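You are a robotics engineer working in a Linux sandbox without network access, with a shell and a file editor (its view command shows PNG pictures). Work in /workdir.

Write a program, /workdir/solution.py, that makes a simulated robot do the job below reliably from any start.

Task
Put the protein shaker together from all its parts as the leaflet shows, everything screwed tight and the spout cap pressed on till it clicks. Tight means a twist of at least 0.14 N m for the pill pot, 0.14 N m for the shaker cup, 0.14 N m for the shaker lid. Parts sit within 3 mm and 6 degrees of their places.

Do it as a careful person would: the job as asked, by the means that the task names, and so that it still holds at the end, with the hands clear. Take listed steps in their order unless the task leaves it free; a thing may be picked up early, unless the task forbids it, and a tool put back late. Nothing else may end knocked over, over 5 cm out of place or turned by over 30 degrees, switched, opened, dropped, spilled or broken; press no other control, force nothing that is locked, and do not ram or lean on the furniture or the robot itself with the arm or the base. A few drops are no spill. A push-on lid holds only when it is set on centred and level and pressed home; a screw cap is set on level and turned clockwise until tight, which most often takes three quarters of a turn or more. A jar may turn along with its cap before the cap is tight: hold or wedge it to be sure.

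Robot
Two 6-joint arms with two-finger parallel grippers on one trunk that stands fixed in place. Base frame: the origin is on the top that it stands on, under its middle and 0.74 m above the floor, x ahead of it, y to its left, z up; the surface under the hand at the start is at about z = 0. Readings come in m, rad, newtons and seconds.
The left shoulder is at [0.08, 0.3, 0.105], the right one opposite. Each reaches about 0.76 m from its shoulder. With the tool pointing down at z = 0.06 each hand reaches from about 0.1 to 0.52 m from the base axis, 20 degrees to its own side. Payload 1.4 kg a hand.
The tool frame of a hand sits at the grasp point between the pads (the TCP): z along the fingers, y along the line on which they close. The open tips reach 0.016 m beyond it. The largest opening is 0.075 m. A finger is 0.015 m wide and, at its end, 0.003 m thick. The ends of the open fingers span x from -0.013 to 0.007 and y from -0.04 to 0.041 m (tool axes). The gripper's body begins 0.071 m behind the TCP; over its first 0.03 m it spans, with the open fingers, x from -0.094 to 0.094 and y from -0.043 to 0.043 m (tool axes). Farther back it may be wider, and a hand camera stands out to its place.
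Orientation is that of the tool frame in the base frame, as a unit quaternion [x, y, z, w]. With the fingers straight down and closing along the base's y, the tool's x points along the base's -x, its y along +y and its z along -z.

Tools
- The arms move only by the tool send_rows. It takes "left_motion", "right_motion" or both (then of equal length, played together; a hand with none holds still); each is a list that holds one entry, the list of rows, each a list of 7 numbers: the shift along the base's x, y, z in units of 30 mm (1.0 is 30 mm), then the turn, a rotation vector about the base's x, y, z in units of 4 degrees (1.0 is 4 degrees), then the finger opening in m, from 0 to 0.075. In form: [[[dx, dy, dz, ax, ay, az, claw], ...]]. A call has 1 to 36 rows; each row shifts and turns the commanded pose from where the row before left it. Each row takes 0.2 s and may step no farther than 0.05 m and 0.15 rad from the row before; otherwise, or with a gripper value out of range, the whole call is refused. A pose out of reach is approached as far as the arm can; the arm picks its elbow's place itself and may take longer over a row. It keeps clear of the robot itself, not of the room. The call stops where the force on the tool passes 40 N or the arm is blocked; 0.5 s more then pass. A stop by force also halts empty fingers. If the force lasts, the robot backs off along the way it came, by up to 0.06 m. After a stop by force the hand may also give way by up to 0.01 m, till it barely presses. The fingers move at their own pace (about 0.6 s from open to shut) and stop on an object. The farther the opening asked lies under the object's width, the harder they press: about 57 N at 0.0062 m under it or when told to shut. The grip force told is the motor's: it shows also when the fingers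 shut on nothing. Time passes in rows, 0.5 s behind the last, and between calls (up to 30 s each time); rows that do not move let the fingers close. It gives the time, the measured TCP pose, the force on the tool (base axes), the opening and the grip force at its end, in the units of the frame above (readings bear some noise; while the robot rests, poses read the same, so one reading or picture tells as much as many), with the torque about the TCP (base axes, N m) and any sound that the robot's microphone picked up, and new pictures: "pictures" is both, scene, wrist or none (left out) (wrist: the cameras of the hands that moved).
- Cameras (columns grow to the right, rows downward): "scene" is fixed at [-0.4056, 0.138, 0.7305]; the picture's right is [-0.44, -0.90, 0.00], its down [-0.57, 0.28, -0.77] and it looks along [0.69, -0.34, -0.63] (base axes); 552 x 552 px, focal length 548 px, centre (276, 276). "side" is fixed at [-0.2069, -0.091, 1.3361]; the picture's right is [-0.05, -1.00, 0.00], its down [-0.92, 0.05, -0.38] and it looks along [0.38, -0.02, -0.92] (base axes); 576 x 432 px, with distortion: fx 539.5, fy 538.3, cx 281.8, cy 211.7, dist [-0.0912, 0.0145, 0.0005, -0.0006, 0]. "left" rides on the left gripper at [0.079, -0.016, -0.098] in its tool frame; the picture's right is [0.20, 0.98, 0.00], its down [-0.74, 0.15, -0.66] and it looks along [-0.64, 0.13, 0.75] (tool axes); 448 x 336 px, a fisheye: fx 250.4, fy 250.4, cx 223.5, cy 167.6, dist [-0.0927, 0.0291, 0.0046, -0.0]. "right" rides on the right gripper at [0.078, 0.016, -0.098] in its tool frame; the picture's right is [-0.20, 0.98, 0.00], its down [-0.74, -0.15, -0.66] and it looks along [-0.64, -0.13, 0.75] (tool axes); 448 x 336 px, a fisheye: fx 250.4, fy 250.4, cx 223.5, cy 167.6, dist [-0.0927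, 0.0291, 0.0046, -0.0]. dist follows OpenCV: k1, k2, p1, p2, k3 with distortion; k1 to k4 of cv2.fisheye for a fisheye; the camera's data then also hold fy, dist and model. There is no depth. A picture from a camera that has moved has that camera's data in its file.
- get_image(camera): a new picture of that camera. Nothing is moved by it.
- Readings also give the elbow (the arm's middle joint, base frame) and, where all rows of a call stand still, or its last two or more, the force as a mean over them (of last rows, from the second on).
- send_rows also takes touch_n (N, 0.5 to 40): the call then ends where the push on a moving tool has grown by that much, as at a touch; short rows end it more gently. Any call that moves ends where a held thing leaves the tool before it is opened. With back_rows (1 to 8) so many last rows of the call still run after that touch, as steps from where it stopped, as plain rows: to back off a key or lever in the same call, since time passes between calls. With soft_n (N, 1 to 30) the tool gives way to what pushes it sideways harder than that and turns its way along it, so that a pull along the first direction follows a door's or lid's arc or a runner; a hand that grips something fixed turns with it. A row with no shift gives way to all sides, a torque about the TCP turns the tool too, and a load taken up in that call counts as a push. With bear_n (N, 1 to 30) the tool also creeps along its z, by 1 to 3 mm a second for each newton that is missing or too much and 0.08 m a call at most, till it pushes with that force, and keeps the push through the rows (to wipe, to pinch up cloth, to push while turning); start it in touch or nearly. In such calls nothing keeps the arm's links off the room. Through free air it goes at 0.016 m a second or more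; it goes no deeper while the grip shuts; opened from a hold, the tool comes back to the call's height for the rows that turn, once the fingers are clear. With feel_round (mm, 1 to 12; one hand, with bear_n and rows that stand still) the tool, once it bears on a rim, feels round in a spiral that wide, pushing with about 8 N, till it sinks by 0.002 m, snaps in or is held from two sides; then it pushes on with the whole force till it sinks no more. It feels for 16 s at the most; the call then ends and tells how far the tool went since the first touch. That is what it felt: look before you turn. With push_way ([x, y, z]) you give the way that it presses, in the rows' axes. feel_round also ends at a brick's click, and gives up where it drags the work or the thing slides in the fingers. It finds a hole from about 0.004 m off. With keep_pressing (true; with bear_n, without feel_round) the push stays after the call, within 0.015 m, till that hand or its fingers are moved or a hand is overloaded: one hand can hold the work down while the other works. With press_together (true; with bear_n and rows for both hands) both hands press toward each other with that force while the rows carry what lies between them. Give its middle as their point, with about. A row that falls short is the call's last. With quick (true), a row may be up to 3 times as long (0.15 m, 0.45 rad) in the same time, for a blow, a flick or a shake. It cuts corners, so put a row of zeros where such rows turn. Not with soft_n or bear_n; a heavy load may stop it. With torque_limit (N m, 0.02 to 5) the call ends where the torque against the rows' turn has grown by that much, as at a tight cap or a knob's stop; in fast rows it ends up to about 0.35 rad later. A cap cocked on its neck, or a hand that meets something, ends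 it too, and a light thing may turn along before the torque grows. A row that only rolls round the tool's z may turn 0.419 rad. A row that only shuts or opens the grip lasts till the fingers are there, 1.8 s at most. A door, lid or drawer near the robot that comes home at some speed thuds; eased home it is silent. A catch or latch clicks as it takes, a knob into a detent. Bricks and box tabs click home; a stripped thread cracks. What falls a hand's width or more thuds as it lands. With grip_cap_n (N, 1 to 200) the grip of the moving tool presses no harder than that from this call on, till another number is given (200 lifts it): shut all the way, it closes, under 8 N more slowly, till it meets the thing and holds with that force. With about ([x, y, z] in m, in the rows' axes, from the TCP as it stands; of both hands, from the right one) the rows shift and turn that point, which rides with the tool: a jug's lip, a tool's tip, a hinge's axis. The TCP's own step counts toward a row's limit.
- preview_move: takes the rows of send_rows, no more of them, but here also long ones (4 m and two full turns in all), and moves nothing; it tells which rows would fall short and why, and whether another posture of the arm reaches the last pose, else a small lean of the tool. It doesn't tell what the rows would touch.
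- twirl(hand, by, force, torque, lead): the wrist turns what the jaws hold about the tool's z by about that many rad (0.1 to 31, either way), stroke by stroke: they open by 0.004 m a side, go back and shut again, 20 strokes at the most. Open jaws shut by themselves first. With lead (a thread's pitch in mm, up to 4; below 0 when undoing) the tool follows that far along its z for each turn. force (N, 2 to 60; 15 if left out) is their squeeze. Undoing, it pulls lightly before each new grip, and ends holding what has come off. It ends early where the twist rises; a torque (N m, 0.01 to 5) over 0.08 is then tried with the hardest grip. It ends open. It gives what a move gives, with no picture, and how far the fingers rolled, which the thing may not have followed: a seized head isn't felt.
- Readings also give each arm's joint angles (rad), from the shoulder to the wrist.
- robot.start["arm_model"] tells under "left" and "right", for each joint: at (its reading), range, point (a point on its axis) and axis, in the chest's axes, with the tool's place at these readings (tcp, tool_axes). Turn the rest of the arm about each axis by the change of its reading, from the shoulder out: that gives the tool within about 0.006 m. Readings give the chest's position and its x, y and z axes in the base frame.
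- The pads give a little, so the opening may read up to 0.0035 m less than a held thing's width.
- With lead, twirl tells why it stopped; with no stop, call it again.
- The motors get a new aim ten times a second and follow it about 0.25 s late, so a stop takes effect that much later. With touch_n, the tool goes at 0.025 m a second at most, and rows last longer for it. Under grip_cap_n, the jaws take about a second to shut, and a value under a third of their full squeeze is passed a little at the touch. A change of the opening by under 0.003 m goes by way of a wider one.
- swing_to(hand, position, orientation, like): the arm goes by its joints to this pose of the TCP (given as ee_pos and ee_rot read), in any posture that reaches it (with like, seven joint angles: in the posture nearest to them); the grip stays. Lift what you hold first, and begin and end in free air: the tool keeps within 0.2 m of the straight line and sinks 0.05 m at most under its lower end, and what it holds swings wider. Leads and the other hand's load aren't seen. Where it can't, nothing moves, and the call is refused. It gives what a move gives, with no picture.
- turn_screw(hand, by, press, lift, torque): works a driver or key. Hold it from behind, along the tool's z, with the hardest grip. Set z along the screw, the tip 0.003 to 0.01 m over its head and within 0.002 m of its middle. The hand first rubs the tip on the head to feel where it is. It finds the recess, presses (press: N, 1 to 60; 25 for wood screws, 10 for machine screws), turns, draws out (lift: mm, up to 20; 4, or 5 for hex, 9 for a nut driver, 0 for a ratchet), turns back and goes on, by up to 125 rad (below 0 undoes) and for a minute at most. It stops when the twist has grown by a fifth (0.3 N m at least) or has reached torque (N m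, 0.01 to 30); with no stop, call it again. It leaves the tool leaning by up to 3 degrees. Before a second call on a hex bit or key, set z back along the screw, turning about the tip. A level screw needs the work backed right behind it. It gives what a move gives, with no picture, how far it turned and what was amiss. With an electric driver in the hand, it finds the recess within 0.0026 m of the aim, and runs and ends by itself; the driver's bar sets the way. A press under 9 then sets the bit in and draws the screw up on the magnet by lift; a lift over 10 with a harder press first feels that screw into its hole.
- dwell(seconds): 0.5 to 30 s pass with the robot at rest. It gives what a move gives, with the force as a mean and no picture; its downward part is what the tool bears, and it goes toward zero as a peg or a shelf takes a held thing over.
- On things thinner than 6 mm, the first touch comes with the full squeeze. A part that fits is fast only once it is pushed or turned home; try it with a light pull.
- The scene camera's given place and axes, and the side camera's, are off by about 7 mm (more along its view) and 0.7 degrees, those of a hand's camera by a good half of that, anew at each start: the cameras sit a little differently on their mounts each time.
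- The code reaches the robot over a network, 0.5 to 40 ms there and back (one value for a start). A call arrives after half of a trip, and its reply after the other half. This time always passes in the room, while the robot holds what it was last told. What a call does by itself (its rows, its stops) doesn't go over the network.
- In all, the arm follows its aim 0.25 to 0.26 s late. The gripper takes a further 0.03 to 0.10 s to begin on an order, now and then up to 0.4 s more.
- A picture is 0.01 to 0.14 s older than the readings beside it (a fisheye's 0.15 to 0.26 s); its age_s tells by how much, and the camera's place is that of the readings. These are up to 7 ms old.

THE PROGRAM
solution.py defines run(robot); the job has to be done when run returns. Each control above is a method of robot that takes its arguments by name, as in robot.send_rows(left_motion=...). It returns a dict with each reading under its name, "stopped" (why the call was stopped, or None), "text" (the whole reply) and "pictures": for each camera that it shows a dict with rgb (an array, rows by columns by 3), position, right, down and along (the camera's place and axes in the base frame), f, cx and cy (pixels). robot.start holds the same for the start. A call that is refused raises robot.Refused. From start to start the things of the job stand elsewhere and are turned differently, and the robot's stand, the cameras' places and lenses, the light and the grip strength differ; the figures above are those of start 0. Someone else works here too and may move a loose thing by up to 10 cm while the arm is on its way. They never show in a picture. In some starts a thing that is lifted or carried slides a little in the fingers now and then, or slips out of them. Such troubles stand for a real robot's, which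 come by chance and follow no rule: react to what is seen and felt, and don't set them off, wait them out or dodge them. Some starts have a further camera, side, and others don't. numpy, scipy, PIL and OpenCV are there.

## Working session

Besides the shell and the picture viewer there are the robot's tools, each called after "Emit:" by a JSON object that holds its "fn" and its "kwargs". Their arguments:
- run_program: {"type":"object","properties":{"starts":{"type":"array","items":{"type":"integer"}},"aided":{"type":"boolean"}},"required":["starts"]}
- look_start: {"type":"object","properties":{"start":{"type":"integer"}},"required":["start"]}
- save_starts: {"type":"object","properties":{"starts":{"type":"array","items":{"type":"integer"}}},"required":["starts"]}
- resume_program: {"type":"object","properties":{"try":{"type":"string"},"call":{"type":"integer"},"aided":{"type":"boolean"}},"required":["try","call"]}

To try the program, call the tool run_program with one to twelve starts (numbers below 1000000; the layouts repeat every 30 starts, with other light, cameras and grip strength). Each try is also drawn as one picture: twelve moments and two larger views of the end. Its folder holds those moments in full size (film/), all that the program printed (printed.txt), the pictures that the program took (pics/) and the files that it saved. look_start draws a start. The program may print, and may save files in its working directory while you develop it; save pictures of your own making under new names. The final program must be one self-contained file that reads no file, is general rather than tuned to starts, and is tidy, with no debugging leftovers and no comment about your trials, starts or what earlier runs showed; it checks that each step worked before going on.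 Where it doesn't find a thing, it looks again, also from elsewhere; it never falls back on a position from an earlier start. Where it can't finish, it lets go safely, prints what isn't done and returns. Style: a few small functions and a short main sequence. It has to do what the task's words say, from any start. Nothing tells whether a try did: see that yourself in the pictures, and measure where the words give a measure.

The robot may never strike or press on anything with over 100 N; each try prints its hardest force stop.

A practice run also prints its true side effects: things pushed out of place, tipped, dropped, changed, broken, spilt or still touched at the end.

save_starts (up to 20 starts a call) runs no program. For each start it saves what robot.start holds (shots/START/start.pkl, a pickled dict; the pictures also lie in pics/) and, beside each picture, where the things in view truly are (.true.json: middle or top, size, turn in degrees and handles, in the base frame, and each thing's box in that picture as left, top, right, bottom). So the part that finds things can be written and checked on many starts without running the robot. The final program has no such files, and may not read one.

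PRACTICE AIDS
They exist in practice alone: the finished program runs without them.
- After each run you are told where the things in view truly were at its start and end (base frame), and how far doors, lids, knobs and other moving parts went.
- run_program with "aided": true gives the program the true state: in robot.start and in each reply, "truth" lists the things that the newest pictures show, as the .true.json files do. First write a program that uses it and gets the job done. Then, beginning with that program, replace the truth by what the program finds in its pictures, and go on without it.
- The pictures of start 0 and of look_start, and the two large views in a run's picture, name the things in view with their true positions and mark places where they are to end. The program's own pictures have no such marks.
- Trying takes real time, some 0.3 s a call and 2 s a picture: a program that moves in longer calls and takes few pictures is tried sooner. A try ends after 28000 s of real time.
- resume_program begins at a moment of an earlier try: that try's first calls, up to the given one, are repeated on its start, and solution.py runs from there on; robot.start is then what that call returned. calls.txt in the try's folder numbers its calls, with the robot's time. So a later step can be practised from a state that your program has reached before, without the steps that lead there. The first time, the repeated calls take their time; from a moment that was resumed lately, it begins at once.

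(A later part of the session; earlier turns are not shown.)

```bash
cd /workdir && cat src/3_*.py src/4_*.py
```

```text
# ---------------------------------------------------------------- fitting shapes to pictures

Sighting = namedtuple('Sighting', 'pose score height ray doubt')
TABLE = -0.17 - 0.1j  # the table's green, as the logarithms of red and blue over green


def camera_pose(picture):
    u, _, vt = np.linalg.svd(np.array([picture['right'], picture['down'], picture['along']]).T)
    return frame(picture['position'], u @ vt)


def ramp(value, zero, one):
    return np.clip((value - zero) / (one - zero), 0, 1)


def colour_cast(chroma):
    """How far off the table's colour is in a picture: it is the greenest of the common colours."""
    edges = np.linspace(-0.205, 0.205, 42)
    counts = np.histogram2d((chroma - TABLE).real, (chroma - TABLE).imag, [edges, edges])[0]
    red, blue = grid(edges[1:] - 0.005, edges[1:] - 0.005).T
    k = np.argmax((cv2.GaussianBlur(counts, (0, 0), 1.5).ravel() - 10) * np.exp(-12 * red - 6 * blue))
    return red[k] + 1j * blue[k] if counts.sum() > 5000 else 0


def colour_maps(image):
    """For each colour, how much each pixel looks like it, from 0 to 1."""
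    light = np.log(image + 4)
    chroma = light[..., 0] - light[..., 1] + 0.04 + 1j * (light[..., 2] - light[..., 1])
    chroma -= colour_cast(chroma[light[..., 1] > 3.7])
    strength = np.abs(chroma)

    def hue(angle, within):
        return ramp(np.abs(np.angle(chroma * np.exp(-1j * angle * DEG))) / DEG, within + 8, within)

    maps = {name: hue(angle, within) * ramp(strength, least, least + 0.12) for name, angle, within, least in
            (('red', -5, 15, 0.2), ('orange', -48, 16, 0.25), ('yellow', -80, 12, 0.2), ('teal', 180, 14, 0.25),
             ('blue', 130, 28, 0.2))}
    maps['green'] = hue(-150, 25) * ramp(strength, 0.05, 0.1) * ramp(strength, 0.5, 0.4)
    shade = light.max(-1) - np.average(light[..., 1], weights=maps['green'] * ramp(light[..., 1], 3.5, 4.2) + 1e-3)
    grey = ramp(strength, 0.25, 0.15) * (1 - maps['green'])
    maps['black'] = np.maximum(grey * ramp(shade, 0.4, 0.1), ramp(shade, -0.5, -0.9) * ramp(strength, 0.5, 0.35))
    maps['white'] = grey * ramp(shade, -0.3, 0.2)
    maps['paper'] = grey * ramp(shade, 0.15, 0.45)
    maps['green'] *= ramp(shade, -1.1, -0.8)
    return {name: values.astype(np.float32) for name, values in maps.items()}


class View:
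    """One picture with its lens and its camera's pose."""

    def __init__(self, picture, pose=None):
        self.pose = camera_pose(picture) if pose is None else pose
        self.f = np.array([picture['f'], picture.get('fy', picture['f'])])
        self.centre = np.array([picture['cx'], picture['cy']], float)
        self.k, self.fisheye = np.array(picture.get('dist', np.zeros(5))), picture.get('model') == 'fisheye'
        self.image = cv2.GaussianBlur(picture['rgb'].astype(np.float32), (0, 0), 0.6)
        self.gx, self.gy = (cv2.Sobel(self.image, cv2.CV_32F, 1 - k, k, scale=1 / 8) for k in (0, 1))
        self.noise = float(np.median(norm(self.gx, axis=2))) + 0.3
        self.free, self.arm = np.pad(np.ones(np.subtract(self.image.shape[:2], 4), np.float32), 2), None
        if self.fisheye:
            rows, columns = np.indices(self.free.shape)
            self.free[np.hypot(columns - self.centre[0], rows - self.centre[1]) > 0.96 * self.f[0]] = 0

    @cached_property
    def colours(self):
        return colour_maps(self.image)

    @property
    def eye(self):
        return self.pose[:3, 3]

    def project(self, points):
        v, k = (points - self.eye) @ self.pose[:3, :3], self.k
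        r = np.hypot(v[..., X], v[..., Y]) + 1e-12
        t = np.arctan2(r, v[..., Z]) if self.fisheye else r / np.maximum(v[..., Z], 1e-3)
        s = t**2 if self.fisheye else np.minimum(t**2, 1)
        bent = t * (1 + s * (k[0] + s * (k[1] + s * k[2] * self.fisheye)))
        return v[..., :2] * (bent / r)[..., None] * self.f + self.centre

    def at(self, image, uv):
        where = np.asarray(uv, np.float32).reshape(len(uv), -1, 2)
        values = [cv2.remap(image, where[k:k + 30000], None, cv2.INTER_LINEAR) for k in range(0, len(uv), 30000)]
        return np.concatenate(values).reshape(uv.shape[:-1] + image.shape[2:])

    def normals(self, points, tangents):
        t = self.project(points + 1e-4 * tangents) - self.project(points)
        return t[..., ::-1] * [-1, 1] / (norm(t, axis=-1, keepdims=True) + 1e-12)

    def edge(self, uv, n):
        """How strong the picture's edge is across the normals n."""
        gx, gy = self.at(self.gx, uv), self.at(self.gy, uv)
        across = norm(gx * n[..., :1] + gy * n[..., 1:], axis=-1)
        return np.maximum(across - norm(gy * n[..., :1] - gx * n[..., 1:], axis=-1), 0)

    def support(self, points, normals, shifts):
        """How well the picture's edges bear out an outline, for each of many shifts of it."""
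        some = slice(None, None, len(points) // 70 + 1)
        e = self.edge(self.project(points[some] + shifts[:, None]), normals[some])
        return (e / (e + 6 * self.noise)).mean(1)

    def match(self, points, normals, reach):
        """Pixels along each normal to the best edge within reach, and that edge's weight."""
        s = np.arange(-reach - 0.5, reach + 0.6, 0.5)
        e = self.edge(self.project(points)[:, None] + s[:, None] * normals[:, None], normals[:, None])
        inner = e[:, 1:-1]
        worth = ((inner >= e[:, :-2]) & (inner > e[:, 2:])) * inner**2 / (inner**2 + (4 * self.noise)**2)
        i, k = np.arange(len(e)), np.argmax(worth * np.exp(-(s[1:-1] / reach)**2), 1)
        a, b, c = e[i, k], e[i, k + 1], e[i, k + 2]
        return s[k + 1] + np.clip(0.25 * (a - c) / (a - 2 * b + c - 1e-9), -0.25, 0.25), worth[i, k]


def unhidden(view, points, others):
    """Which points are in the picture and not behind other shapes."""
    shown = view.at(view.free, view.project(points)) > 0.5
    for other, where in others:
        shown &= ~other.hides(apply(inv(where), points), apply(inv(where), view.eye), -0.3 * MM)
    return shown


def outline(view, shape, pose, others=()):
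    """The edges of a shape that neither itself nor other shapes hide: points, and their normals in the picture."""
    eye = apply(inv(pose), view.eye)
    points, tangents = shape.lines(eye, 3 * norm(eye) / view.f[0])
    shown = ~shape.hides(points, eye, 0.3 * MM)
    points = apply(pose, points)
    shown &= unhidden(view, points, others)
    return points[shown], view.normals(points[shown], tangents[shown] @ pose[:3, :3].T)


def refine(view, edges, pose, pivot, leeway):
    """Moves a pose till the edges that belong to it lie on the picture's.

    Gives the pose, the share of the edges that were found, and the covariance of its twist about the pivot."""
    prior, moved = np.diag(np.array(leeway)**-2.0), np.zeros(6)
    for reach in (3, 3, 2, 2, 1.5, 1.5):
        points, normals = edges(pose)
        if len(points) < 12:
            return pose, 0.0, inv(prior)
        off, found = view.match(points, normals, reach)
        uv, middle = view.project(points), apply(pose, pivot)
        J = np.stack([((view.project(points + 1e-5 * e) - uv) * normals).sum(1) / 1e-5 for e in np.eye(3)], 1)
        J, step = np.c_[J, np.cross(points - middle, J)], np.zeros(6)
        for _ in range(3):
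            weight = found / (1 + (3 * (off - J @ step) / reach)**2)
            doubt = inv(J.T @ (J * weight[:, None]) + prior)
            step = doubt @ (J.T @ (weight * off) - prior @ moved)
        pose, moved = nudge(step, middle) @ pose, moved + step
    return pose, weight.mean(), doubt


def fit(view, shape, pose, spread, others=(), lean=0.05):
    """Finds a shape within about spread of a pose."""
    points, normals = outline(view, shape, pose, others)
    if len(points) < 12:
        return Sighting(pose, 0.0, 0.0, None, None)
    ray = points.mean(0) - view.eye
    axes = np.linalg.svd(ray[None])[2]
    across = np.linspace(-spread, spread, 2 * min(int(0.7 * spread * view.f[0] / norm(ray)) + 1, 18) + 1)
    shifts = grid(np.linspace(-spread, spread, 5), across, across) @ axes
    best = shifts[np.argmax(view.support(points, normals, shifts) * (1 - 0.05 * norm(shifts, axis=1) / spread))]
    height = apply(inv(pose), points)[:, Z].mean()
    pose, score, doubt = refine(view, lambda T: outline(view, shape, T, others), shift(*best) @ pose,
                                np.array([0, 0, height]), [spread] * 3 + [lean, lean, 0.3])
    return Sighting(pose, score, height, ray + best, doubt[:5, :5])


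def find_mount(picture, tool, opening):
    """The pose of a hand's camera in the tool frame, set right by where it sees its own fingers."""
    view = View(picture, inv(tool) @ camera_pose(picture))
    fingers = [(FINGER + [0, opening / 2, 0]) * [1, side, 1] for side in (-1, 1)]
    points, tangents = map(np.vstack, zip(*(line(a, b, MM) for f in fingers for a, b in zip(f, f[1:]))))
    shifts = grid(*[np.arange(-13, 14) * MM] * 3)
    start = shift(*shifts[np.argmax(view.support(points, view.normals(points, tangents), shifts))])
    pose, score, _ = refine(view, lambda T: (apply(T, points), view.normals(apply(T, points), tangents)), start,
                            np.zeros(3), [0.004] * 3 + [0.003] * 3)
    return inv(pose) @ view.pose, score


# ---------------------------------------------------------------- finding things anywhere on the table

CELL = 0.004
MAP_X, MAP_Y = np.arange(-0.1, 0.85, CELL), np.arange(-0.75, 0.75, CELL)
MAP = grid(MAP_X, MAP_Y, [0.0]).reshape(len(MAP_X), len(MAP_Y), 3)


def seen_from_above(view, colour, height):
    """A map of where a level plane is seen in a colour."""
    return view.at(view.colours[colour] * view.free, view.project(MAP + [0, 0, height]))


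def contrast(view, part, pose, others=()):
    """How much more of the part's colour there is within its outline than round it."""
    middle, reach = np.array([0, 0, part.height / 2]), np.hypot(part.reach, part.height / 2) + 0.006
    eye = apply(inv(pose), view.eye)
    axes, across = np.linalg.svd((middle - eye)[None])[2], np.linspace(-reach, reach, 40)
    plane = middle + grid([0.0], across, across) @ axes
    behind = eye + (plane - eye) * (1 + reach / norm(middle - eye))
    inside = part.shape.hides(behind, eye, 0).reshape(40, 40)
    around = cv2.dilate(inside.astype(np.uint8), np.ones((7, 7))).astype(bool) & ~inside
    points = apply(pose, eye + (plane - eye) * (1 - 0.5 * reach / norm(middle - eye)))
    shown = unhidden(view, points, others).reshape(40, 40)
    if (inside & shown).sum() < 0.4 * inside.sum() or not (around & shown).any():
        return 0.0
    colour = view.at(view.colours[part.colour], view.project(points)).reshape(40, 40)
    return (colour[inside & shown].mean() - colour[around & shown].mean()) * ((inside & shown).sum() / inside.sum())**0.5


def explained(view, shape, pose, others):
    """How much of the picture's edges a shape accounts for; lines that fall together count once."""
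    points, normals = outline(view, shape, pose, others)
    if len(points) < 12:
        return -np.inf
    uv = view.project(points)
    e = view.edge(uv[:, None] + np.array([-0.7, 0, 0.7])[:, None] * normals[:, None], normals[:, None]).max(1)
    return ((e / (e + 6 * view.noise) - 0.25) / np.exp(-cdist(uv, uv, 'sqeuclidean') / 8).sum(1)).sum()


def fit_part(view, part, pose, spread, others, lean):
    """Finds a part within about spread of a pose, whichever way it is turned."""
    def support(T):
        points, normals = outline(view, part.shape, T, others)
        return view.support(points, normals, near).max() if len(points) > 12 else 0

    if part.round:
        return fit(view, part.shape, pose, spread, others, lean)
    near = grid(*[np.linspace(-1, 1, 11) * min(spread, 0.02)] * 2, [0.0])
    seen = fit(view, part.shape, max(pose @ turn(Z, ROUND), key=support), spread, others, lean)
    best = max(seen.pose @ turn(Z, np.arange(0, 360, 6) * DEG), key=lambda T: explained(view, part.shape, T, others))
    return seen if np.allclose(best, seen.pose) else fit(view, part.shape, best, 0.004, others, lean / 2)


def blobs(view, part, wanted):
    """The middles of the patches of a part's colour and about its size, the likeliest first."""
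    low = min((part.height - part.coloured) / 2, 0.025)
    levels = part.coloured + low, max(part.coloured + low, part.height - 0.05)
    colour = np.minimum(*(seen_from_above(view, part.colour, z) for z in levels))
    patches = cv2.morphologyEx((colour > 0.4).astype(np.uint8), cv2.MORPH_CLOSE, np.ones((3, 3)))
    _, _, boxes, middles = cv2.connectedComponentsWithStats(patches)
    found, green = [], cv2.blur(seen_from_above(view, 'green', 0), (round(2 * part.radius / CELL) + 12,) * 2)
    for box, (j, i) in zip(boxes[1:], np.round(middles[1:]).astype(int)):
        slant = norm((MAP[i, j] - view.eye)[:2]) / view.eye[Z]
        misfit = abs(np.log(CELL * box[2:4].max() / (part.radius + part.reach + slant * low)))
        if misfit < 0.8 and wanted(MAP[i, j]):
            found.append((misfit - 2 * green[i, j], i, j))
    return [MAP[i, j] for _, i, j in sorted(found)]


def candidates(view, part, others, wanted):
    """Where a picture shows something like a part, at places that are wanted: (likeness, pose) for each."""
    found = []
    for blob in blobs(view, part, wanted)[:4]:
        seen = fit_part(view, part, shift(*blob), 0.012 + 0.12 * part.height + (part.reach - part.radius) / 2, others, 0.03)
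        middle = apply(seen.pose, np.array([0, 0, seen.height]))
        stretch = (view.eye[Z] - seen.height) / (view.eye[Z] - middle[Z])
        place = view.eye + (middle - view.eye) * stretch
        likeness = seen.score * contrast(view, part, seen.pose, others) * np.exp(-((stretch - 1) / 0.12)**2)
        found.append((likeness, shift(*place[:2]) @ turn(Z, heading(seen.pose))))
    return found


def leaflet_support(view, poses):
    """How well a picture shows a leaflet at each pose: paper within its outline, none round it, table before it."""
    def sample(colour, up, along):
        up, along = grid(up, along).T
        points = np.c_[0.13 * up * np.where(up < 0, 2, 1), 0.21 * along, 0.265 * np.maximum(up, 0)]
        return view.at(colour * view.free, view.project(apply(poses, points))).mean(1)

    wide, high = np.linspace(-0.9, 0.9, 7), np.linspace(0.1, 0.9, 5)
    paper, green = (cv2.blur(view.colours[name], (5, 5)) for name in ('paper', 'green'))
    facing = apply(inv(poses), view.eye[None])[:, 0] @ [-0.265, 0, 0.13] > 0
    return facing * (sample(paper, high, wide) + sample(paper - green, [0.04], wide)
                     + sample(green - paper, [-0.05], wide) + sample(paper, [0.95], wide) - sample(paper, [1.06], wide)
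                     + sample(paper, high, [-0.94, 0.94]) - sample(paper, high, [-1.07, 1.07]))


class Surroundings:
    """The leaflets, walls round the table but at its front, and low clutter wherever it has not been seen bare.

    The leaflet's pose is at the middle of its lower edge, with x pointing into it. A second one stands to its right."""

    BOARD = Shape(boxes=[(turn(Y, np.arctan2(0.13, 0.265)), np.array([0, -1.0, 0]), np.array([0.01, 0.21, 0.295]))])

    def __init__(self, views):
        self.leaflet, self.bare = np.eye(4), np.zeros(MAP.shape[:2], np.uint8)
        self.place_leaflet(views, np.arange(0.2, 0.7, 0.02), np.arange(-0.4, 0.6, 0.02), np.arange(-30, 121, 5))
        self.review(views)
        self.table = np.any([seen_from_above(view, 'green', 0) > 0.5 for view in views if not view.fisheye], 0)
        self.mark_bare(False)

    def place_leaflet(self, views, *ranges):
        x, y, angle = grid(*ranges).T
        poses = self.leaflet @ shift(x, y) @ turn(Z, angle * DEG)
        self.leaflet = poses[np.argmax(sum(leaflet_support(view, poses) for view in views))]

    def review(self, views):
        self.place_leaflet(views, *[np.linspace(-0.04, 0.04, 17)] * 2, np.arange(-6, 7))

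    def mark_bare(self, cells):
        self.bare |= cells
        self.clear = CELL * cv2.distanceTransform(np.pad(self.bare[1:-1, 1:-1], 1), cv2.DIST_L2, 5)
        table = cv2.morphologyEx(self.table | self.bare, cv2.MORPH_OPEN, np.ones((15, 15))) > 0
        free = np.vstack([MAP[table][:, :2], grid([-0.2, 0.3], [-0.42, 0.42])])
        self.walls = ConvexHull(np.vstack([free, free - 0.3 * self.leaflet[:2, X]])).equations

    def in_front(self, point):
        x, y, _ = apply(inv(self.leaflet), point)
        return x < (0.01 if y < 0.21 else 0.19) and min(norm(point[:2] - [0.06, y]) for y in (-0.3, 0.3)) < 0.8

    def distance(self, points):
        x, y, z = np.moveaxis(apply(inv(self.leaflet), points), -1, 0)
        board = np.maximum.reduce([(0.13 * z - 0.265 * x) / 0.295, z - 0.265, y - 0.21])
        cell = np.clip(np.round((points - MAP[0, 0])[..., :2] / CELL).astype(int), 0, np.subtract(self.bare.shape, 1))
        clutter = np.hypot(self.clear[cell[..., X], cell[..., Y]], np.maximum(z - 0.03, 0))
        walls = -(points[..., :2] @ self.walls[:, :2].T + self.walls[:, 2]).max(-1)
        return np.minimum.reduce([board - 0.01, 0.19 - x, walls - 0.03, points[..., X] + 0.2, clutter])
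```

```bash
cd /workdir && cat src/5_*.py src/6_*.py
```

```text
# ---------------------------------------------------------------- the arms

STIFFNESS = np.array([400, 480, 320, 13, 13, 13])

# An arm's errors, as expected and their spread: six joints, the sag of the wrist, the base's place and its lean.
ERRORS = np.r_[np.array([0, 0.5, 0.3, 0, 0, 0, 0.8]) * DEG, 0, 0, 0, 0, -0.9 * DEG]
ERROR_SPREAD = np.r_[np.array([0.5, 0.7, 0.7, 2, 2, 4, 0.3]) * DEG, 0.009, 0.006, 0.003, 0.4 * DEG, 0.4 * DEG]


class Arm:
    """One arm. Its poses are true ones: the errors of its joints' readings, as far as known, are allowed for."""

    def __init__(self, robot, name, errors):
        self.robot, self.name, self.errors, self.side = robot, name, errors, 1 if name == 'left' else -1
        self.plinth, self.reply, self.opening = shift(0.06, 0.3 * self.side, 0.1053), robot.start, OPEN
        self.aim, self.target, self.rest, self.load, self.held = self.reading, self.pose, self.q, None, None
        self.mount, _ = find_mount(robot.start['pictures'][name], self.reading, self.read('width'))

    def read(self, what):
        return np.array(self.reply[f'{self.name}_{what}'])

    @property
    def joints(self):
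        """The angles as read."""
        a = np.delete(self.read('joint angles'), 2) - [0, 0, 0, 0, np.pi / 2, 0]
        return a * [-self.side, 1, 1, 1, -self.side, -self.side]

    @property
    def reading(self):
        return chain(self.joints, self.plinth)[-1]

    @property
    def base(self):
        return self.plinth @ nudge(np.r_[self.errors[7:], 0], np.zeros(3))

    @property
    def q(self):
        return self.joints + self.error(self.joints)

    @property
    def pose(self):
        return chain(self.q, self.base)[-1]

    def error(self, q):
        """True less read angles."""
        return self.errors[:6] + self.errors[6] * sag(q)

    def solve(self, poses):
        """The true angles for poses of the tool; NaN where they are out of reach."""
        q = angles(poses, self.base)
        read = q - self.error(q)
        return np.where(np.all((read > LOWEST + 0.04) & (read < HIGHEST - 0.04), -1, keepdims=True), q, np.nan)

    def jacobian(self, q, point):
        """How a point that rides with the tool shifts, and how it turns, with each joint."""
        joints = [(T[:3, axis], T[:3, 3]) for T, axis in zip(chain(q, self.base), AXES)]
        return np.array([np.r_[np.cross(axis, point - origin), axis] for axis, origin in joints]).T

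    def balls(self, q, opening, skip=()):
        """Centres and radii of balls that cover the arm and what it carries."""
        fingers = [(FINGER_BALLS + [0, opening / 2, 0, 0]) * [1, side, 1, 1] for side in (-1, 1)]
        hand = [HAND_BALLS * [1, -self.side, 1, 1]] + fingers
        if self.load and self.load not in skip:
            cover = cover_of(self.load)
            hand.append(np.c_[apply(self.held, cover[:, :3]), cover[:, 3]])
        frames, links = chain(q, self.base), {**LINK_BALLS, 6: np.vstack(hand)}
        return (np.concatenate([apply(frames[k], b[:, :3]) for k, b in links.items()], -2),
                np.concatenate([b[:, 3] for b in links.values()]))

    def send(self, aims, rest=1, **options):
        """Plays read poses as rows, and then rests. Raises Trouble if the arm is stopped or falls short."""
        steps = [difference(A, B) / ([0.03] * 3 + [4 * DEG] * 3) for A, B in zip([self.aim, *aims], aims)]
        rows = [[*map(float, step), float(self.opening)] for step in steps + [np.zeros(6)] * rest]
        self.aim = aims[-1] if len(aims) else self.aim
        for first in range(0, len(rows), 36):
            self.reply = self.robot.send_rows(**{f'{self.name}_motion': [rows[first:first + 36]]}, **options)
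            if self.reply['stopped'] or 'out of reach' in self.reply['text']:
                self.aim, self.target = self.reading, self.pose
                raise Trouble(self.reply['stopped'] or f'the {self.name} arm cannot reach')
        if self.load and self.read('width') < 0.005:
            raise Trouble(f'the {self.load.name} has slipped out')

    def follow(self, path, pace=1.0, push=0.0, **options):
        """Goes through closely spaced true angles. With push, the tool bears down with that many newtons."""
        if np.isnan(path).any():
            raise Trouble(f'the {self.name} arm cannot reach')
        poses = chain(path, self.base)[-1]
        self.target = poses[-1]
        bearing = np.array([-push * self.jacobian(q, T[:3, 3])[Z] / STIFFNESS for q, T in zip(path, poses)])
        path = np.vstack([angles(self.aim, self.plinth), (path - self.error(path) + bearing)[1:]])
        poses = chain(path, self.plinth)[-1]
        steps = np.array([difference(A, B) for A, B in zip(poses, poses[1:])])
        effort = np.maximum(norm(steps[:, :3], axis=1) / 0.035, norm(steps[:, 3:], axis=1) / 0.125) / pace
        done = np.r_[0, np.cumsum(effort + 1e-9)]
        marks = np.linspace(0, done[-1], int(done[-1]) + 2)[1:]
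        path = np.stack([np.interp(marks, done, joint) for joint in path.T], 1)
        self.send(chain(path, self.plinth)[-1], **options)

    def glide(self, pose, **options):
        """Goes to a pose on a straight line."""
        start = self.target
        twist = difference(start, pose)
        poses = np.array([nudge(s * twist, start[:3, 3]) @ start for s in np.linspace(0, 1, 12)])
        self.follow(angles(poses, self.base), **options)

    def home_in(self, pose, axes=(1, 1, 1), pace=0.3):
        """Glides to a pose, and makes up along some axes for what the readings say the load is still off."""
        self.glide(pose, pace=pace)
        for _ in range(5):
            miss = ((pose - self.pose) @ (np.eye(4) if self.load is None else self.held))[:3, 3] * axes
            if norm(miss * [1, 1, 0.4]) < 0.0004:
                break
            self.aim = shift(*-0.8 * miss) @ self.aim
            self.glide(pose, rest=0)

    def grip(self, opening, force=200, **options):
        self.opening = min(opening, OPEN)
        self.send([], grip_cap_n=force, **options)

    def view(self, fresh=True):
        """A picture from the hand's camera, with the hand itself masked out."""
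        if fresh:
            self.send([], pictures='wrist')
        view = View(self.reply['pictures'][self.name], self.mount)
        view.arm, view.read = self, self.joints
        self.place(view)
        self.blot(view)
        return view

    def blot(self, view):
        """Masks out those parts of the hand that are nearer to a camera than the fingertips are."""
        finger = np.vstack([FINGER, [(0.008, 0.022, -0.07), (-0.045, 0, -0.07)]]) + [0, self.read('width') / 2, 0]
        for body in (finger, finger * [1, -1, 1], grid([-0.09, 0.008], np.linspace(-0.06, 0.06, 5), [-0.068, -0.1])):
            body = apply(self.pose, body)
            if norm(body.mean(0) - view.eye) < norm(self.pose[:3, 3] - view.eye) + 0.01:
                cv2.fillConvexPoly(view.free, cv2.convexHull(np.round(view.project(body)).astype(np.int32)), 0)
        view.free = cv2.erode(view.free, np.ones((3, 3)))

    def place(self, view):
        """Sets the camera's pose of one of this arm's pictures by what is known now, and gives its true angles."""
        q = view.read + self.error(view.read)
        view.pose = chain(q, self.base)[-1] @ self.mount
        return q


def sag(q):
    """How the joints of the wrist give way to the weight of the hand."""
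    pitch, swing, shares = q[..., 1:4].sum(-1), q[..., 4], np.zeros_like(q)
    shares[..., 3], shares[..., 4] = np.sin(pitch) * np.cos(swing), 0.55 * np.cos(pitch) * np.sin(swing)
    return shares


def cover_of(part):
    """Balls (x, y, z, radius) that cover a part."""
    heights = np.linspace(0.01, max(part.height - 0.015, 0.01), int(part.height / 0.025) + 1)
    return np.array([(0, 0, z, part.radius) for z in heights]
                    + [(x, 0, z1 / 2, r1) for _, r1, _, z1, x in part.shape.tubes if x])


# ---------------------------------------------------------------- what is known of the bench

class Bench:
    """The arms and all that stands round them.

    A Kalman filter keeps the errors of the arms' joints and the places of the parts, from what the hands see."""

    def __init__(self, robot):
        self.robot, self.state = robot, np.r_[ERRORS, ERRORS, np.zeros(2 * len(PARTS))]
        self.doubt = np.diag(np.r_[ERROR_SPREAD, ERROR_SPREAD, np.ones(2 * len(PARTS))]**2)
        self.arms = [Arm(robot, 'left', self.state[:12]), Arm(robot, 'right', self.state[12:24])]
        self.shaker, self.standing, self.done = stack(PARTS[:1]), {}, 1
        self.fixed = [name for name in ('scene', 'side') if name in robot.start['pictures']]
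        self.views = [View(robot.start['pictures'][name]) for name in self.fixed]
        self.views += [arm.view(fresh=False) for arm in self.arms]
        self.surroundings = Surroundings(self.views)

    def other(self, arm):
        return self.arms[arm is self.arms[0]]

    @property
    def floor(self):
        """The height that the arms keep above: that of the tallest part that might be anywhere."""
        lost = {self.shaker, *PARTS[self.done:]} - {*self.standing, *(arm.load for arm in self.arms)}
        return max([0.02] + [part.height + 0.008 for part in lost])

    def slot(self, part):
        return 24 + 2 * (PARTS.index(part) if part in PARTS else 0) + np.arange(2)

    def pose(self, part):
        return shift(*self.state[self.slot(part)]) @ self.standing[part]

    def note(self, part, pose, doubt):
        """Takes a part to stand at a pose, and forgets where it stood."""
        k, place = self.slot(part), apply(pose, part.middle)[:2]
        self.doubt[k], self.doubt[:, k] = 0, 0
        self.state[k], self.doubt[k, k], self.standing[part] = place, doubt**2, shift(*-place) @ pose

    def build(self, done, gap=0.0):
        """Takes so many parts to be put together, the last of them a gap over its seat."""
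        before, self.shaker, self.done = self.shaker, stack(PARTS[:done], gap), done
        self.standing[self.shaker] = self.standing.pop(before)
        self.standing.pop(PARTS[done - 1], None)

    def sensitivity(self, view, part, point):
        """How the place and the lean that a hand's camera sees of a part depend on the state."""
        arm, q = view.arm, view.arm.place(view)
        H, J, base = np.zeros((5, len(self.state))), arm.jacobian(q, point)[:5], np.eye(5)
        base[:3, 3:] = np.cross(np.eye(3)[:2], point - arm.base[:3, 3]).T
        H[:, 12 * self.arms.index(arm) + np.arange(12)] = -np.c_[J, J @ sag(q), base]
        H[[X, Y], self.slot(part)] = 1
        return H

    def learn(self, view, part, seen):
        """Takes in a sighting of a part that stands on the table, unless it cannot be one."""
        rest = turn(Z, heading(seen.pose) - heading(self.standing[part])) @ self.standing[part]
        pose = shift(*self.state[self.slot(part)]) @ rest
        point, expected = (apply(T, np.array([0, 0, seen.height])) for T in (seen.pose, pose))
        H, ray = self.sensitivity(view, part, point), np.r_[seen.ray, 0, 0]
        miss = np.r_[point - expected, np.cross(pose[:3, Z], seen.pose[:3, Z])[:2]]
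        noise = seen.doubt + np.outer(ray, ray) * 0.012**2 + np.diag([(0.0045 * norm(ray))**2] * 3 + [0.015**2] * 2)
        weights = inv(H @ self.doubt @ H.T + noise)
        if miss @ weights @ miss > 25:
            return False
        gain = self.doubt @ H.T @ weights
        self.state += gain @ miss
        self.doubt -= gain @ H @ self.doubt
        self.standing[part] = rest
        return True

    def hiding(self, but):
        """The shapes that may hide things in a picture."""
        return [(Surroundings.BOARD, self.surroundings.leaflet)] + [
            (part.shape, self.pose(part)) for part in self.standing if part not in but]

    def measure(self, view, near=0.42):
        """Measures the parts that a hand's picture shows where they are thought to be, and names them."""
        seen = set()
        self.doubt[range(24), range(24)] += (0.01 * np.tile(ERROR_SPREAD, 2))**2
        for part in sorted(self.standing, key=lambda p: norm(self.pose(p)[:3, 3] - view.eye)):
            pose = self.pose(part)
            H = self.sensitivity(view, part, pose[:3, 3])[:3]
            if norm(pose[:3, 3] + [0, 0, part.height] - view.eye) < near:
                spread = 0.004 + 2 * np.sqrt(np.trace(H @ self.doubt @ H.T))
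                sighting = fit_part(view, part, pose, min(spread, 0.03), self.hiding([part]), 0.05)
                if sighting.score > 0.33 and self.learn(view, part, sighting):
                    seen.add(part)
        view.arm.place(view)
        return seen

    def map_table(self, view):
        """Marks the table as bare where a hand's picture shows it so, and round the parts."""
        bare = (seen_from_above(view, 'green', 0) > 0.5) & (norm(MAP - view.eye, axis=-1) < 0.6)
        for part in self.standing:
            bare |= norm(MAP - self.pose(part)[:3, 3], axis=-1) < part.reach + 0.03
        self.surroundings.mark_bare(bare)

    def room(self, arm, q, *args, **options):
        """How far the arm keeps from everything, and its joints from their stops."""
        slack = np.minimum(q - LOWEST, HIGHEST - q).min(-1) - 0.06
        return np.fmin(self.gaps(arm, q, *args, **options).min(-1), 0.15 * slack)

    def gaps(self, arm, q, opening=OPEN, skip=(), floor=-0.004, other=None):
        """How far each ball of the arm keeps from everything at the angles q; -1 where they are NaN."""
        valid = ~np.isnan(q).any(-1)
        centres, radii = arm.balls(q[valid], opening, skip)
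        posts = np.array([(0.06, 0.3 * arm.side, 0.062, 0.15), (0.06, -0.3 * arm.side, 0.062, 0.15), (-0.01, 0, 0.05, 0.7)]
                         + [post for part in self.standing if part not in skip for post in self.posts(part)])
        aside = np.hypot(centres[..., X, None] - posts[:, X], centres[..., Y, None] - posts[:, Y]) - posts[:, 2]
        above = centres[..., Z, None] - posts[:, 3]
        gaps = np.where(np.minimum(aside, above) > 0, np.hypot(aside, above), np.maximum(aside, above))
        gaps[:, 4:, 0] = np.minimum(gaps[:, 4:, 0], norm(centres[:, 4:, None] - centres[:, None, :2], axis=-1).min(-1) - 0.04)
        gaps[:, :7, 0] = 1
        over = radii + (centres[..., Z] - radii - floor) * np.where(np.arange(len(radii)) < BODY, 1, 4)
        gaps = np.minimum.reduce([gaps.min(-1), over, self.surroundings.distance(centres)])
        partner = self.other(arm)
        places, sizes = partner.balls(*((partner.q, partner.read('width')) if other is None else (other, 0.058)), skip)
        apart = (cdist(centres.reshape(-1, 3), places) - sizes - shyness(sizes)).min(1).reshape(gaps.shape)
        gaps = np.minimum(gaps, apart - shyness(radii))
        every = np.full(valid.shape + radii.shape, -1.0)
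        every[valid] = gaps - radii
        return every

    def posts(self, part):
        """Upright cylinders (x, y, radius, height) that cover a part."""
        cover, pose = cover_of(part), self.pose(part)
        top = np.full(len(cover), apply(pose, part.corners)[:, Z].max())
        return np.array(list({*map(tuple, np.c_[apply(pose, cover[:, :3])[:, :2], cover[:, 3], top].round(4))}))


def shyness(radii):
    """How much further the robot wants balls of its two arms apart; the fingers may come close."""
    return 0.009 * ramp(radii, 0.013, 0.02)


# ---------------------------------------------------------------- getting about

def carry(arm, foot, side):
    """The pose of the tool, with a given heading, that has the load upright with its foot at a point."""
    return shift(*np.transpose(foot)) @ turn(Z, side - heading(inv(arm.held))) @ inv(arm.held)


def stations(arm):
    """Angles of the arm with the hand well above the table."""
    bearing, reach, z, tilt, swing = grid(np.arange(-100, 101, 20) * DEG, [0.16, 0.24, 0.32, 0.4], [0.15, 0.24, 0.33],
                                          np.array([0, 20, 45]) * DEG, np.array([-60, 0, 60]) * DEG).T
    q = arm.solve(shift(*arm.base[:2, 3], z) @ turn(Z, bearing) @ shift(reach) @ turn(Z, swing) @ turn(Y, np.pi - tilt))
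    return q[~np.isnan(q).any(1)]


class Pathfinder:
    """Finds ways for an arm that keep clear of everything. The shaker, with loose things in it, stays upright."""

    MARGIN = 0.012

    def __init__(self, bench, arm):
        self.bench, self.arm = bench, arm

    def gaps(self, q):
        arm = self.arm
        return self.bench.gaps(arm, q, max(arm.opening, arm.read('width')), floor=self.bench.floor)

    def steadied(self, q):
        if self.arm.load is not self.bench.shaker:
            return q
        tool = chain(q, self.arm.base)[-1]
        return self.arm.solve(carry(self.arm, (tool @ self.arm.held)[:, :3, 3], heading(tool)))

    def walk(self, a, b):
        return self.steadied(np.linspace(a, b, int(np.abs(a - b).max() / 0.06) + 2))

    def survey(self, a, b):
        """The angles along a leg, the gaps there, and the least gaps allowed so soon after its start."""
        q = self.walk(a, b)
        gaps, gone = self.gaps(q), np.linspace(0, norm((a - b) * LEVERS), len(q))[:, None]
        return q, gaps, np.minimum(self.MARGIN, gaps[0] + 0.02 * gone), np.minimum(self.MARGIN, gaps[-1] + 0.02 * gone[::-1])

    def toll(self, a, b):
        _, gaps, leaving, arriving = self.survey(a, b)
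        blocked = gaps.min() < -0.5 or (gaps < np.minimum(leaving, arriving) - 0.003).any()
        return np.inf if blocked else 1 + 4 * np.exp(-gaps.min(1) / 0.02).mean()

    def cheapest(self, nodes):
        """The best way from the first node to the second. Tolls are worked out only for legs that seem to pay."""
        cost, known = cdist(nodes * LEVERS, nodes * LEVERS) + 0.1, set()
        while True:
            total, before = dijkstra(cost, indices=1, return_predecessors=True)
            if np.isinf(total[0]):
                return None
            way = [0]
            while way[-1] != 1:
                way.append(before[way[-1]])
            legs = list(zip(way, way[1:]))
            if known.issuperset(legs):
                return np.vstack([self.walk(nodes[a], nodes[b]) for a, b in legs])
            for a, b in set(legs) - known:
                cost[a, b] = cost[b, a] = cost[a, b] * self.toll(nodes[a], nodes[b])
                known |= {(a, b), (b, a)}

    def explore(self, ends):
        """Grows a tree of ways from each end at random till they meet, and gives the nodes that join them."""
        chance, trees = np.random.default_rng(0), [[[end]] for end in ends]
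        for k in range(2500):
            aim = ends[k % 2] + chance.normal(size=6) * chance.uniform(0.1, 1.2)
            aim, met = self.steadied(np.clip(aim, LOWEST + 0.12, HIGHEST - 0.12)[None])[0], []
            for tree in (trees[k % 2], trees[1 - k % 2]) if not np.isnan(aim).any() else ():
                way = tree[np.argmin(norm((np.array([way[-1] for way in tree]) - aim) * LEVERS, axis=1))]
                q, gaps, leaving, _ = self.survey(way[-1], aim)
                free = np.cumprod((gaps >= leaving).all(1)).sum()
                if free < 2:
                    break
                aim = q[free - 1]
                tree.append(way + [aim])
                met += tree[-1][1:]
                if free == len(q) and tree is not trees[k % 2]:
                    return np.array(met)
        raise Trouble(f'no free way for the {self.arm.name} arm')

    def route(self, goal):
        """Closely spaced angles from where the arm is to the goal."""
        arm = self.arm
        ends = np.array([arm.q, goal])
        raised = arm.solve(shift(z=np.array([0.04, 0.08, 0.12]))[:, None] @ chain(ends, arm.base)[-1]).reshape(-1, 6)
        free = self.steadied(stations(arm))
        free = free[np.argsort(cdist(free, ends).sum(1))]
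        free = free[self.gaps(free).min(1) > 0.025]
        nodes = np.vstack([ends, raised[self.gaps(raised).min(1) > 0], free[:20], free[20::12]])
        way = self.cheapest(nodes)
        way = self.cheapest(np.vstack([nodes, self.explore(ends)])) if way is None else way
        if way is None:
            raise Trouble(f'no free way for the {arm.name} arm')
        return way


def travel(bench, arm, pose):
    goal = arm.solve(pose)
    if np.isnan(goal).any():
        raise Trouble(f'the {arm.name} arm cannot reach')
    if np.abs(goal - arm.q).max() > 0.02:
        arm.follow(Pathfinder(bench, arm).route(goal), pace=0.35 if arm.load is bench.shaker else 0.8, rest=2)
        arm.aim = arm.reading


def resting_place(bench, arm):
    """Angles at which the arm is folded up, clear of things and out of the other's way."""
    bearing, reach, z, tilt = grid(np.arange(-90, 91, 10) * DEG, [0.15, 0.19], [0.24, 0.3, 0.36], [35 * DEG, 50 * DEG]).T
    poses = shift(*arm.base[:2, 3], z) @ turn(Z, bearing) @ shift(reach) @ turn(Y, np.pi - tilt)
    q, away = arm.solve(poses), np.minimum(arm.side * poses[:, Y, 3], 0.35)
    return q[np.argmax(np.minimum(bench.room(arm, q), 0.04) + 0.15 * away - 0.01 * np.abs(bearing) - 0.02 * z)]


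def park(bench, arm):
    arm.rest = resting_place(bench, arm)
    travel(bench, arm, chain(arm.rest, arm.base)[-1])


# ---------------------------------------------------------------- looking for the parts

def identify(bench, parts, views):
    """Notes each part where most of the pictures show it; of two parts that claim one place, the likelier."""
    claims, others = [], bench.hiding(parts)
    taken = [bench.pose(part)[:3, 3] for part in bench.standing if part not in parts]
    for part in parts:
        found = [(k, *candidate) for k, view in enumerate(views)
                 for candidate in candidates(view, part, others, bench.surroundings.in_front) if candidate[0] > 0.08]
        for _, own, pose in found:
            votes = {k: like for k, like, T in sorted(found, key=lambda f: f[1]) if norm((T - pose)[:3, 3]) < 0.04}
            claims.append((sum(like**2 for like in votes.values()) + own**2, part, pose))
    missing = set(parts)
    for weight, part, pose in sorted(claims, key=lambda claim: -claim[0]):
        if part in missing and weight > 0.04 and all(norm(pose[:3, 3] - place) > 0.045 for place in taken):
            bench.note(part, pose, 0.02)
            missing.remove(part)
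            taken.append(pose[:3, 3])


def look_round(bench, arm, points, count, been):
    """Takes pictures of points on the table from several sides, the least seen first."""
    views, weights = [], np.ones(len(points))
    for _ in range(count):
        q = stations(arm)
        q = q[bench.room(arm, q, floor=bench.floor) > 0.03]
        x, y, z = np.moveaxis(apply(inv(chain(q, arm.base)[-1] @ arm.mount), points), -1, 0)
        shown = (np.abs(x) < z) & (-0.65 * z < y) & (y < np.where(np.abs(x) < 0.15 * z, 0.4, -0.1) * z)
        worth = shown * ramp(np.sqrt(x**2 + y**2 + z**2), 0.6, 0.25)
        k = np.argmax(np.sqrt(worth @ weights + 0.01) * np.minimum(cdist(q, been + [arm.q]).min(1), 1.5))
        been.append(q[k])
        weights *= 1 - 0.6 * worth[k]
        arm.follow(Pathfinder(bench, arm).route(q[k]), rest=2)
        views.append(arm.view())
    park(bench, arm)
    return views


def search(bench, parts, count):
    """Finds parts and measures their places, looking from further places while one is missing."""
    middle = grid(np.arange(0.15, 0.5, 0.15), [-0.15, 0.15], [0.0])
    anywhere = np.array([p for p in MAP[::20, ::20].reshape(-1, 3) if bench.surroundings.in_front(p)])
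    been, views = {arm: [] for arm in bench.arms}, []
    for attempt in range(3):
        for arm in bench.arms:
            park(bench, arm)
        views += [View(bench.robot.get_image(camera=name)['pictures'][name]) for name in bench.fixed]
        identify(bench, parts, views)
        points = [bench.pose(part)[:3, 3] for part in parts if part in bench.standing]
        points = np.vstack(points + [anywhere if attempt or not points else middle[:len(points) - 1]])
        close = [view for arm in bench.arms for view in look_round(bench, arm, points, count + attempt, been[arm])]
        views += close
        identify(bench, parts, views)
        seen = set().union(*(bench.measure(view) for view in close))
        for view in close:
            view.arm.place(view)
            bench.map_table(view)
        parts = [part for part in parts if part not in seen]
        if not parts:
            return views
    if not set(parts) <= set(bench.standing):
        raise Trouble('cannot find the ' + ' or the '.join(part.name for part in parts))
    return views


def survey(bench):
    """Finds everything, and with that the errors of the arms."""
    parts = [bench.shaker] + PARTS[1:]
    identify(bench, parts, bench.views)
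    for arm in bench.arms:
        bench.map_table(*look_round(bench, arm, grid([0.05, 0.15], arm.side * np.array([0.48, 0.56]), [0.0]), 1, []))
    bench.surroundings.review(search(bench, parts, 6))
```

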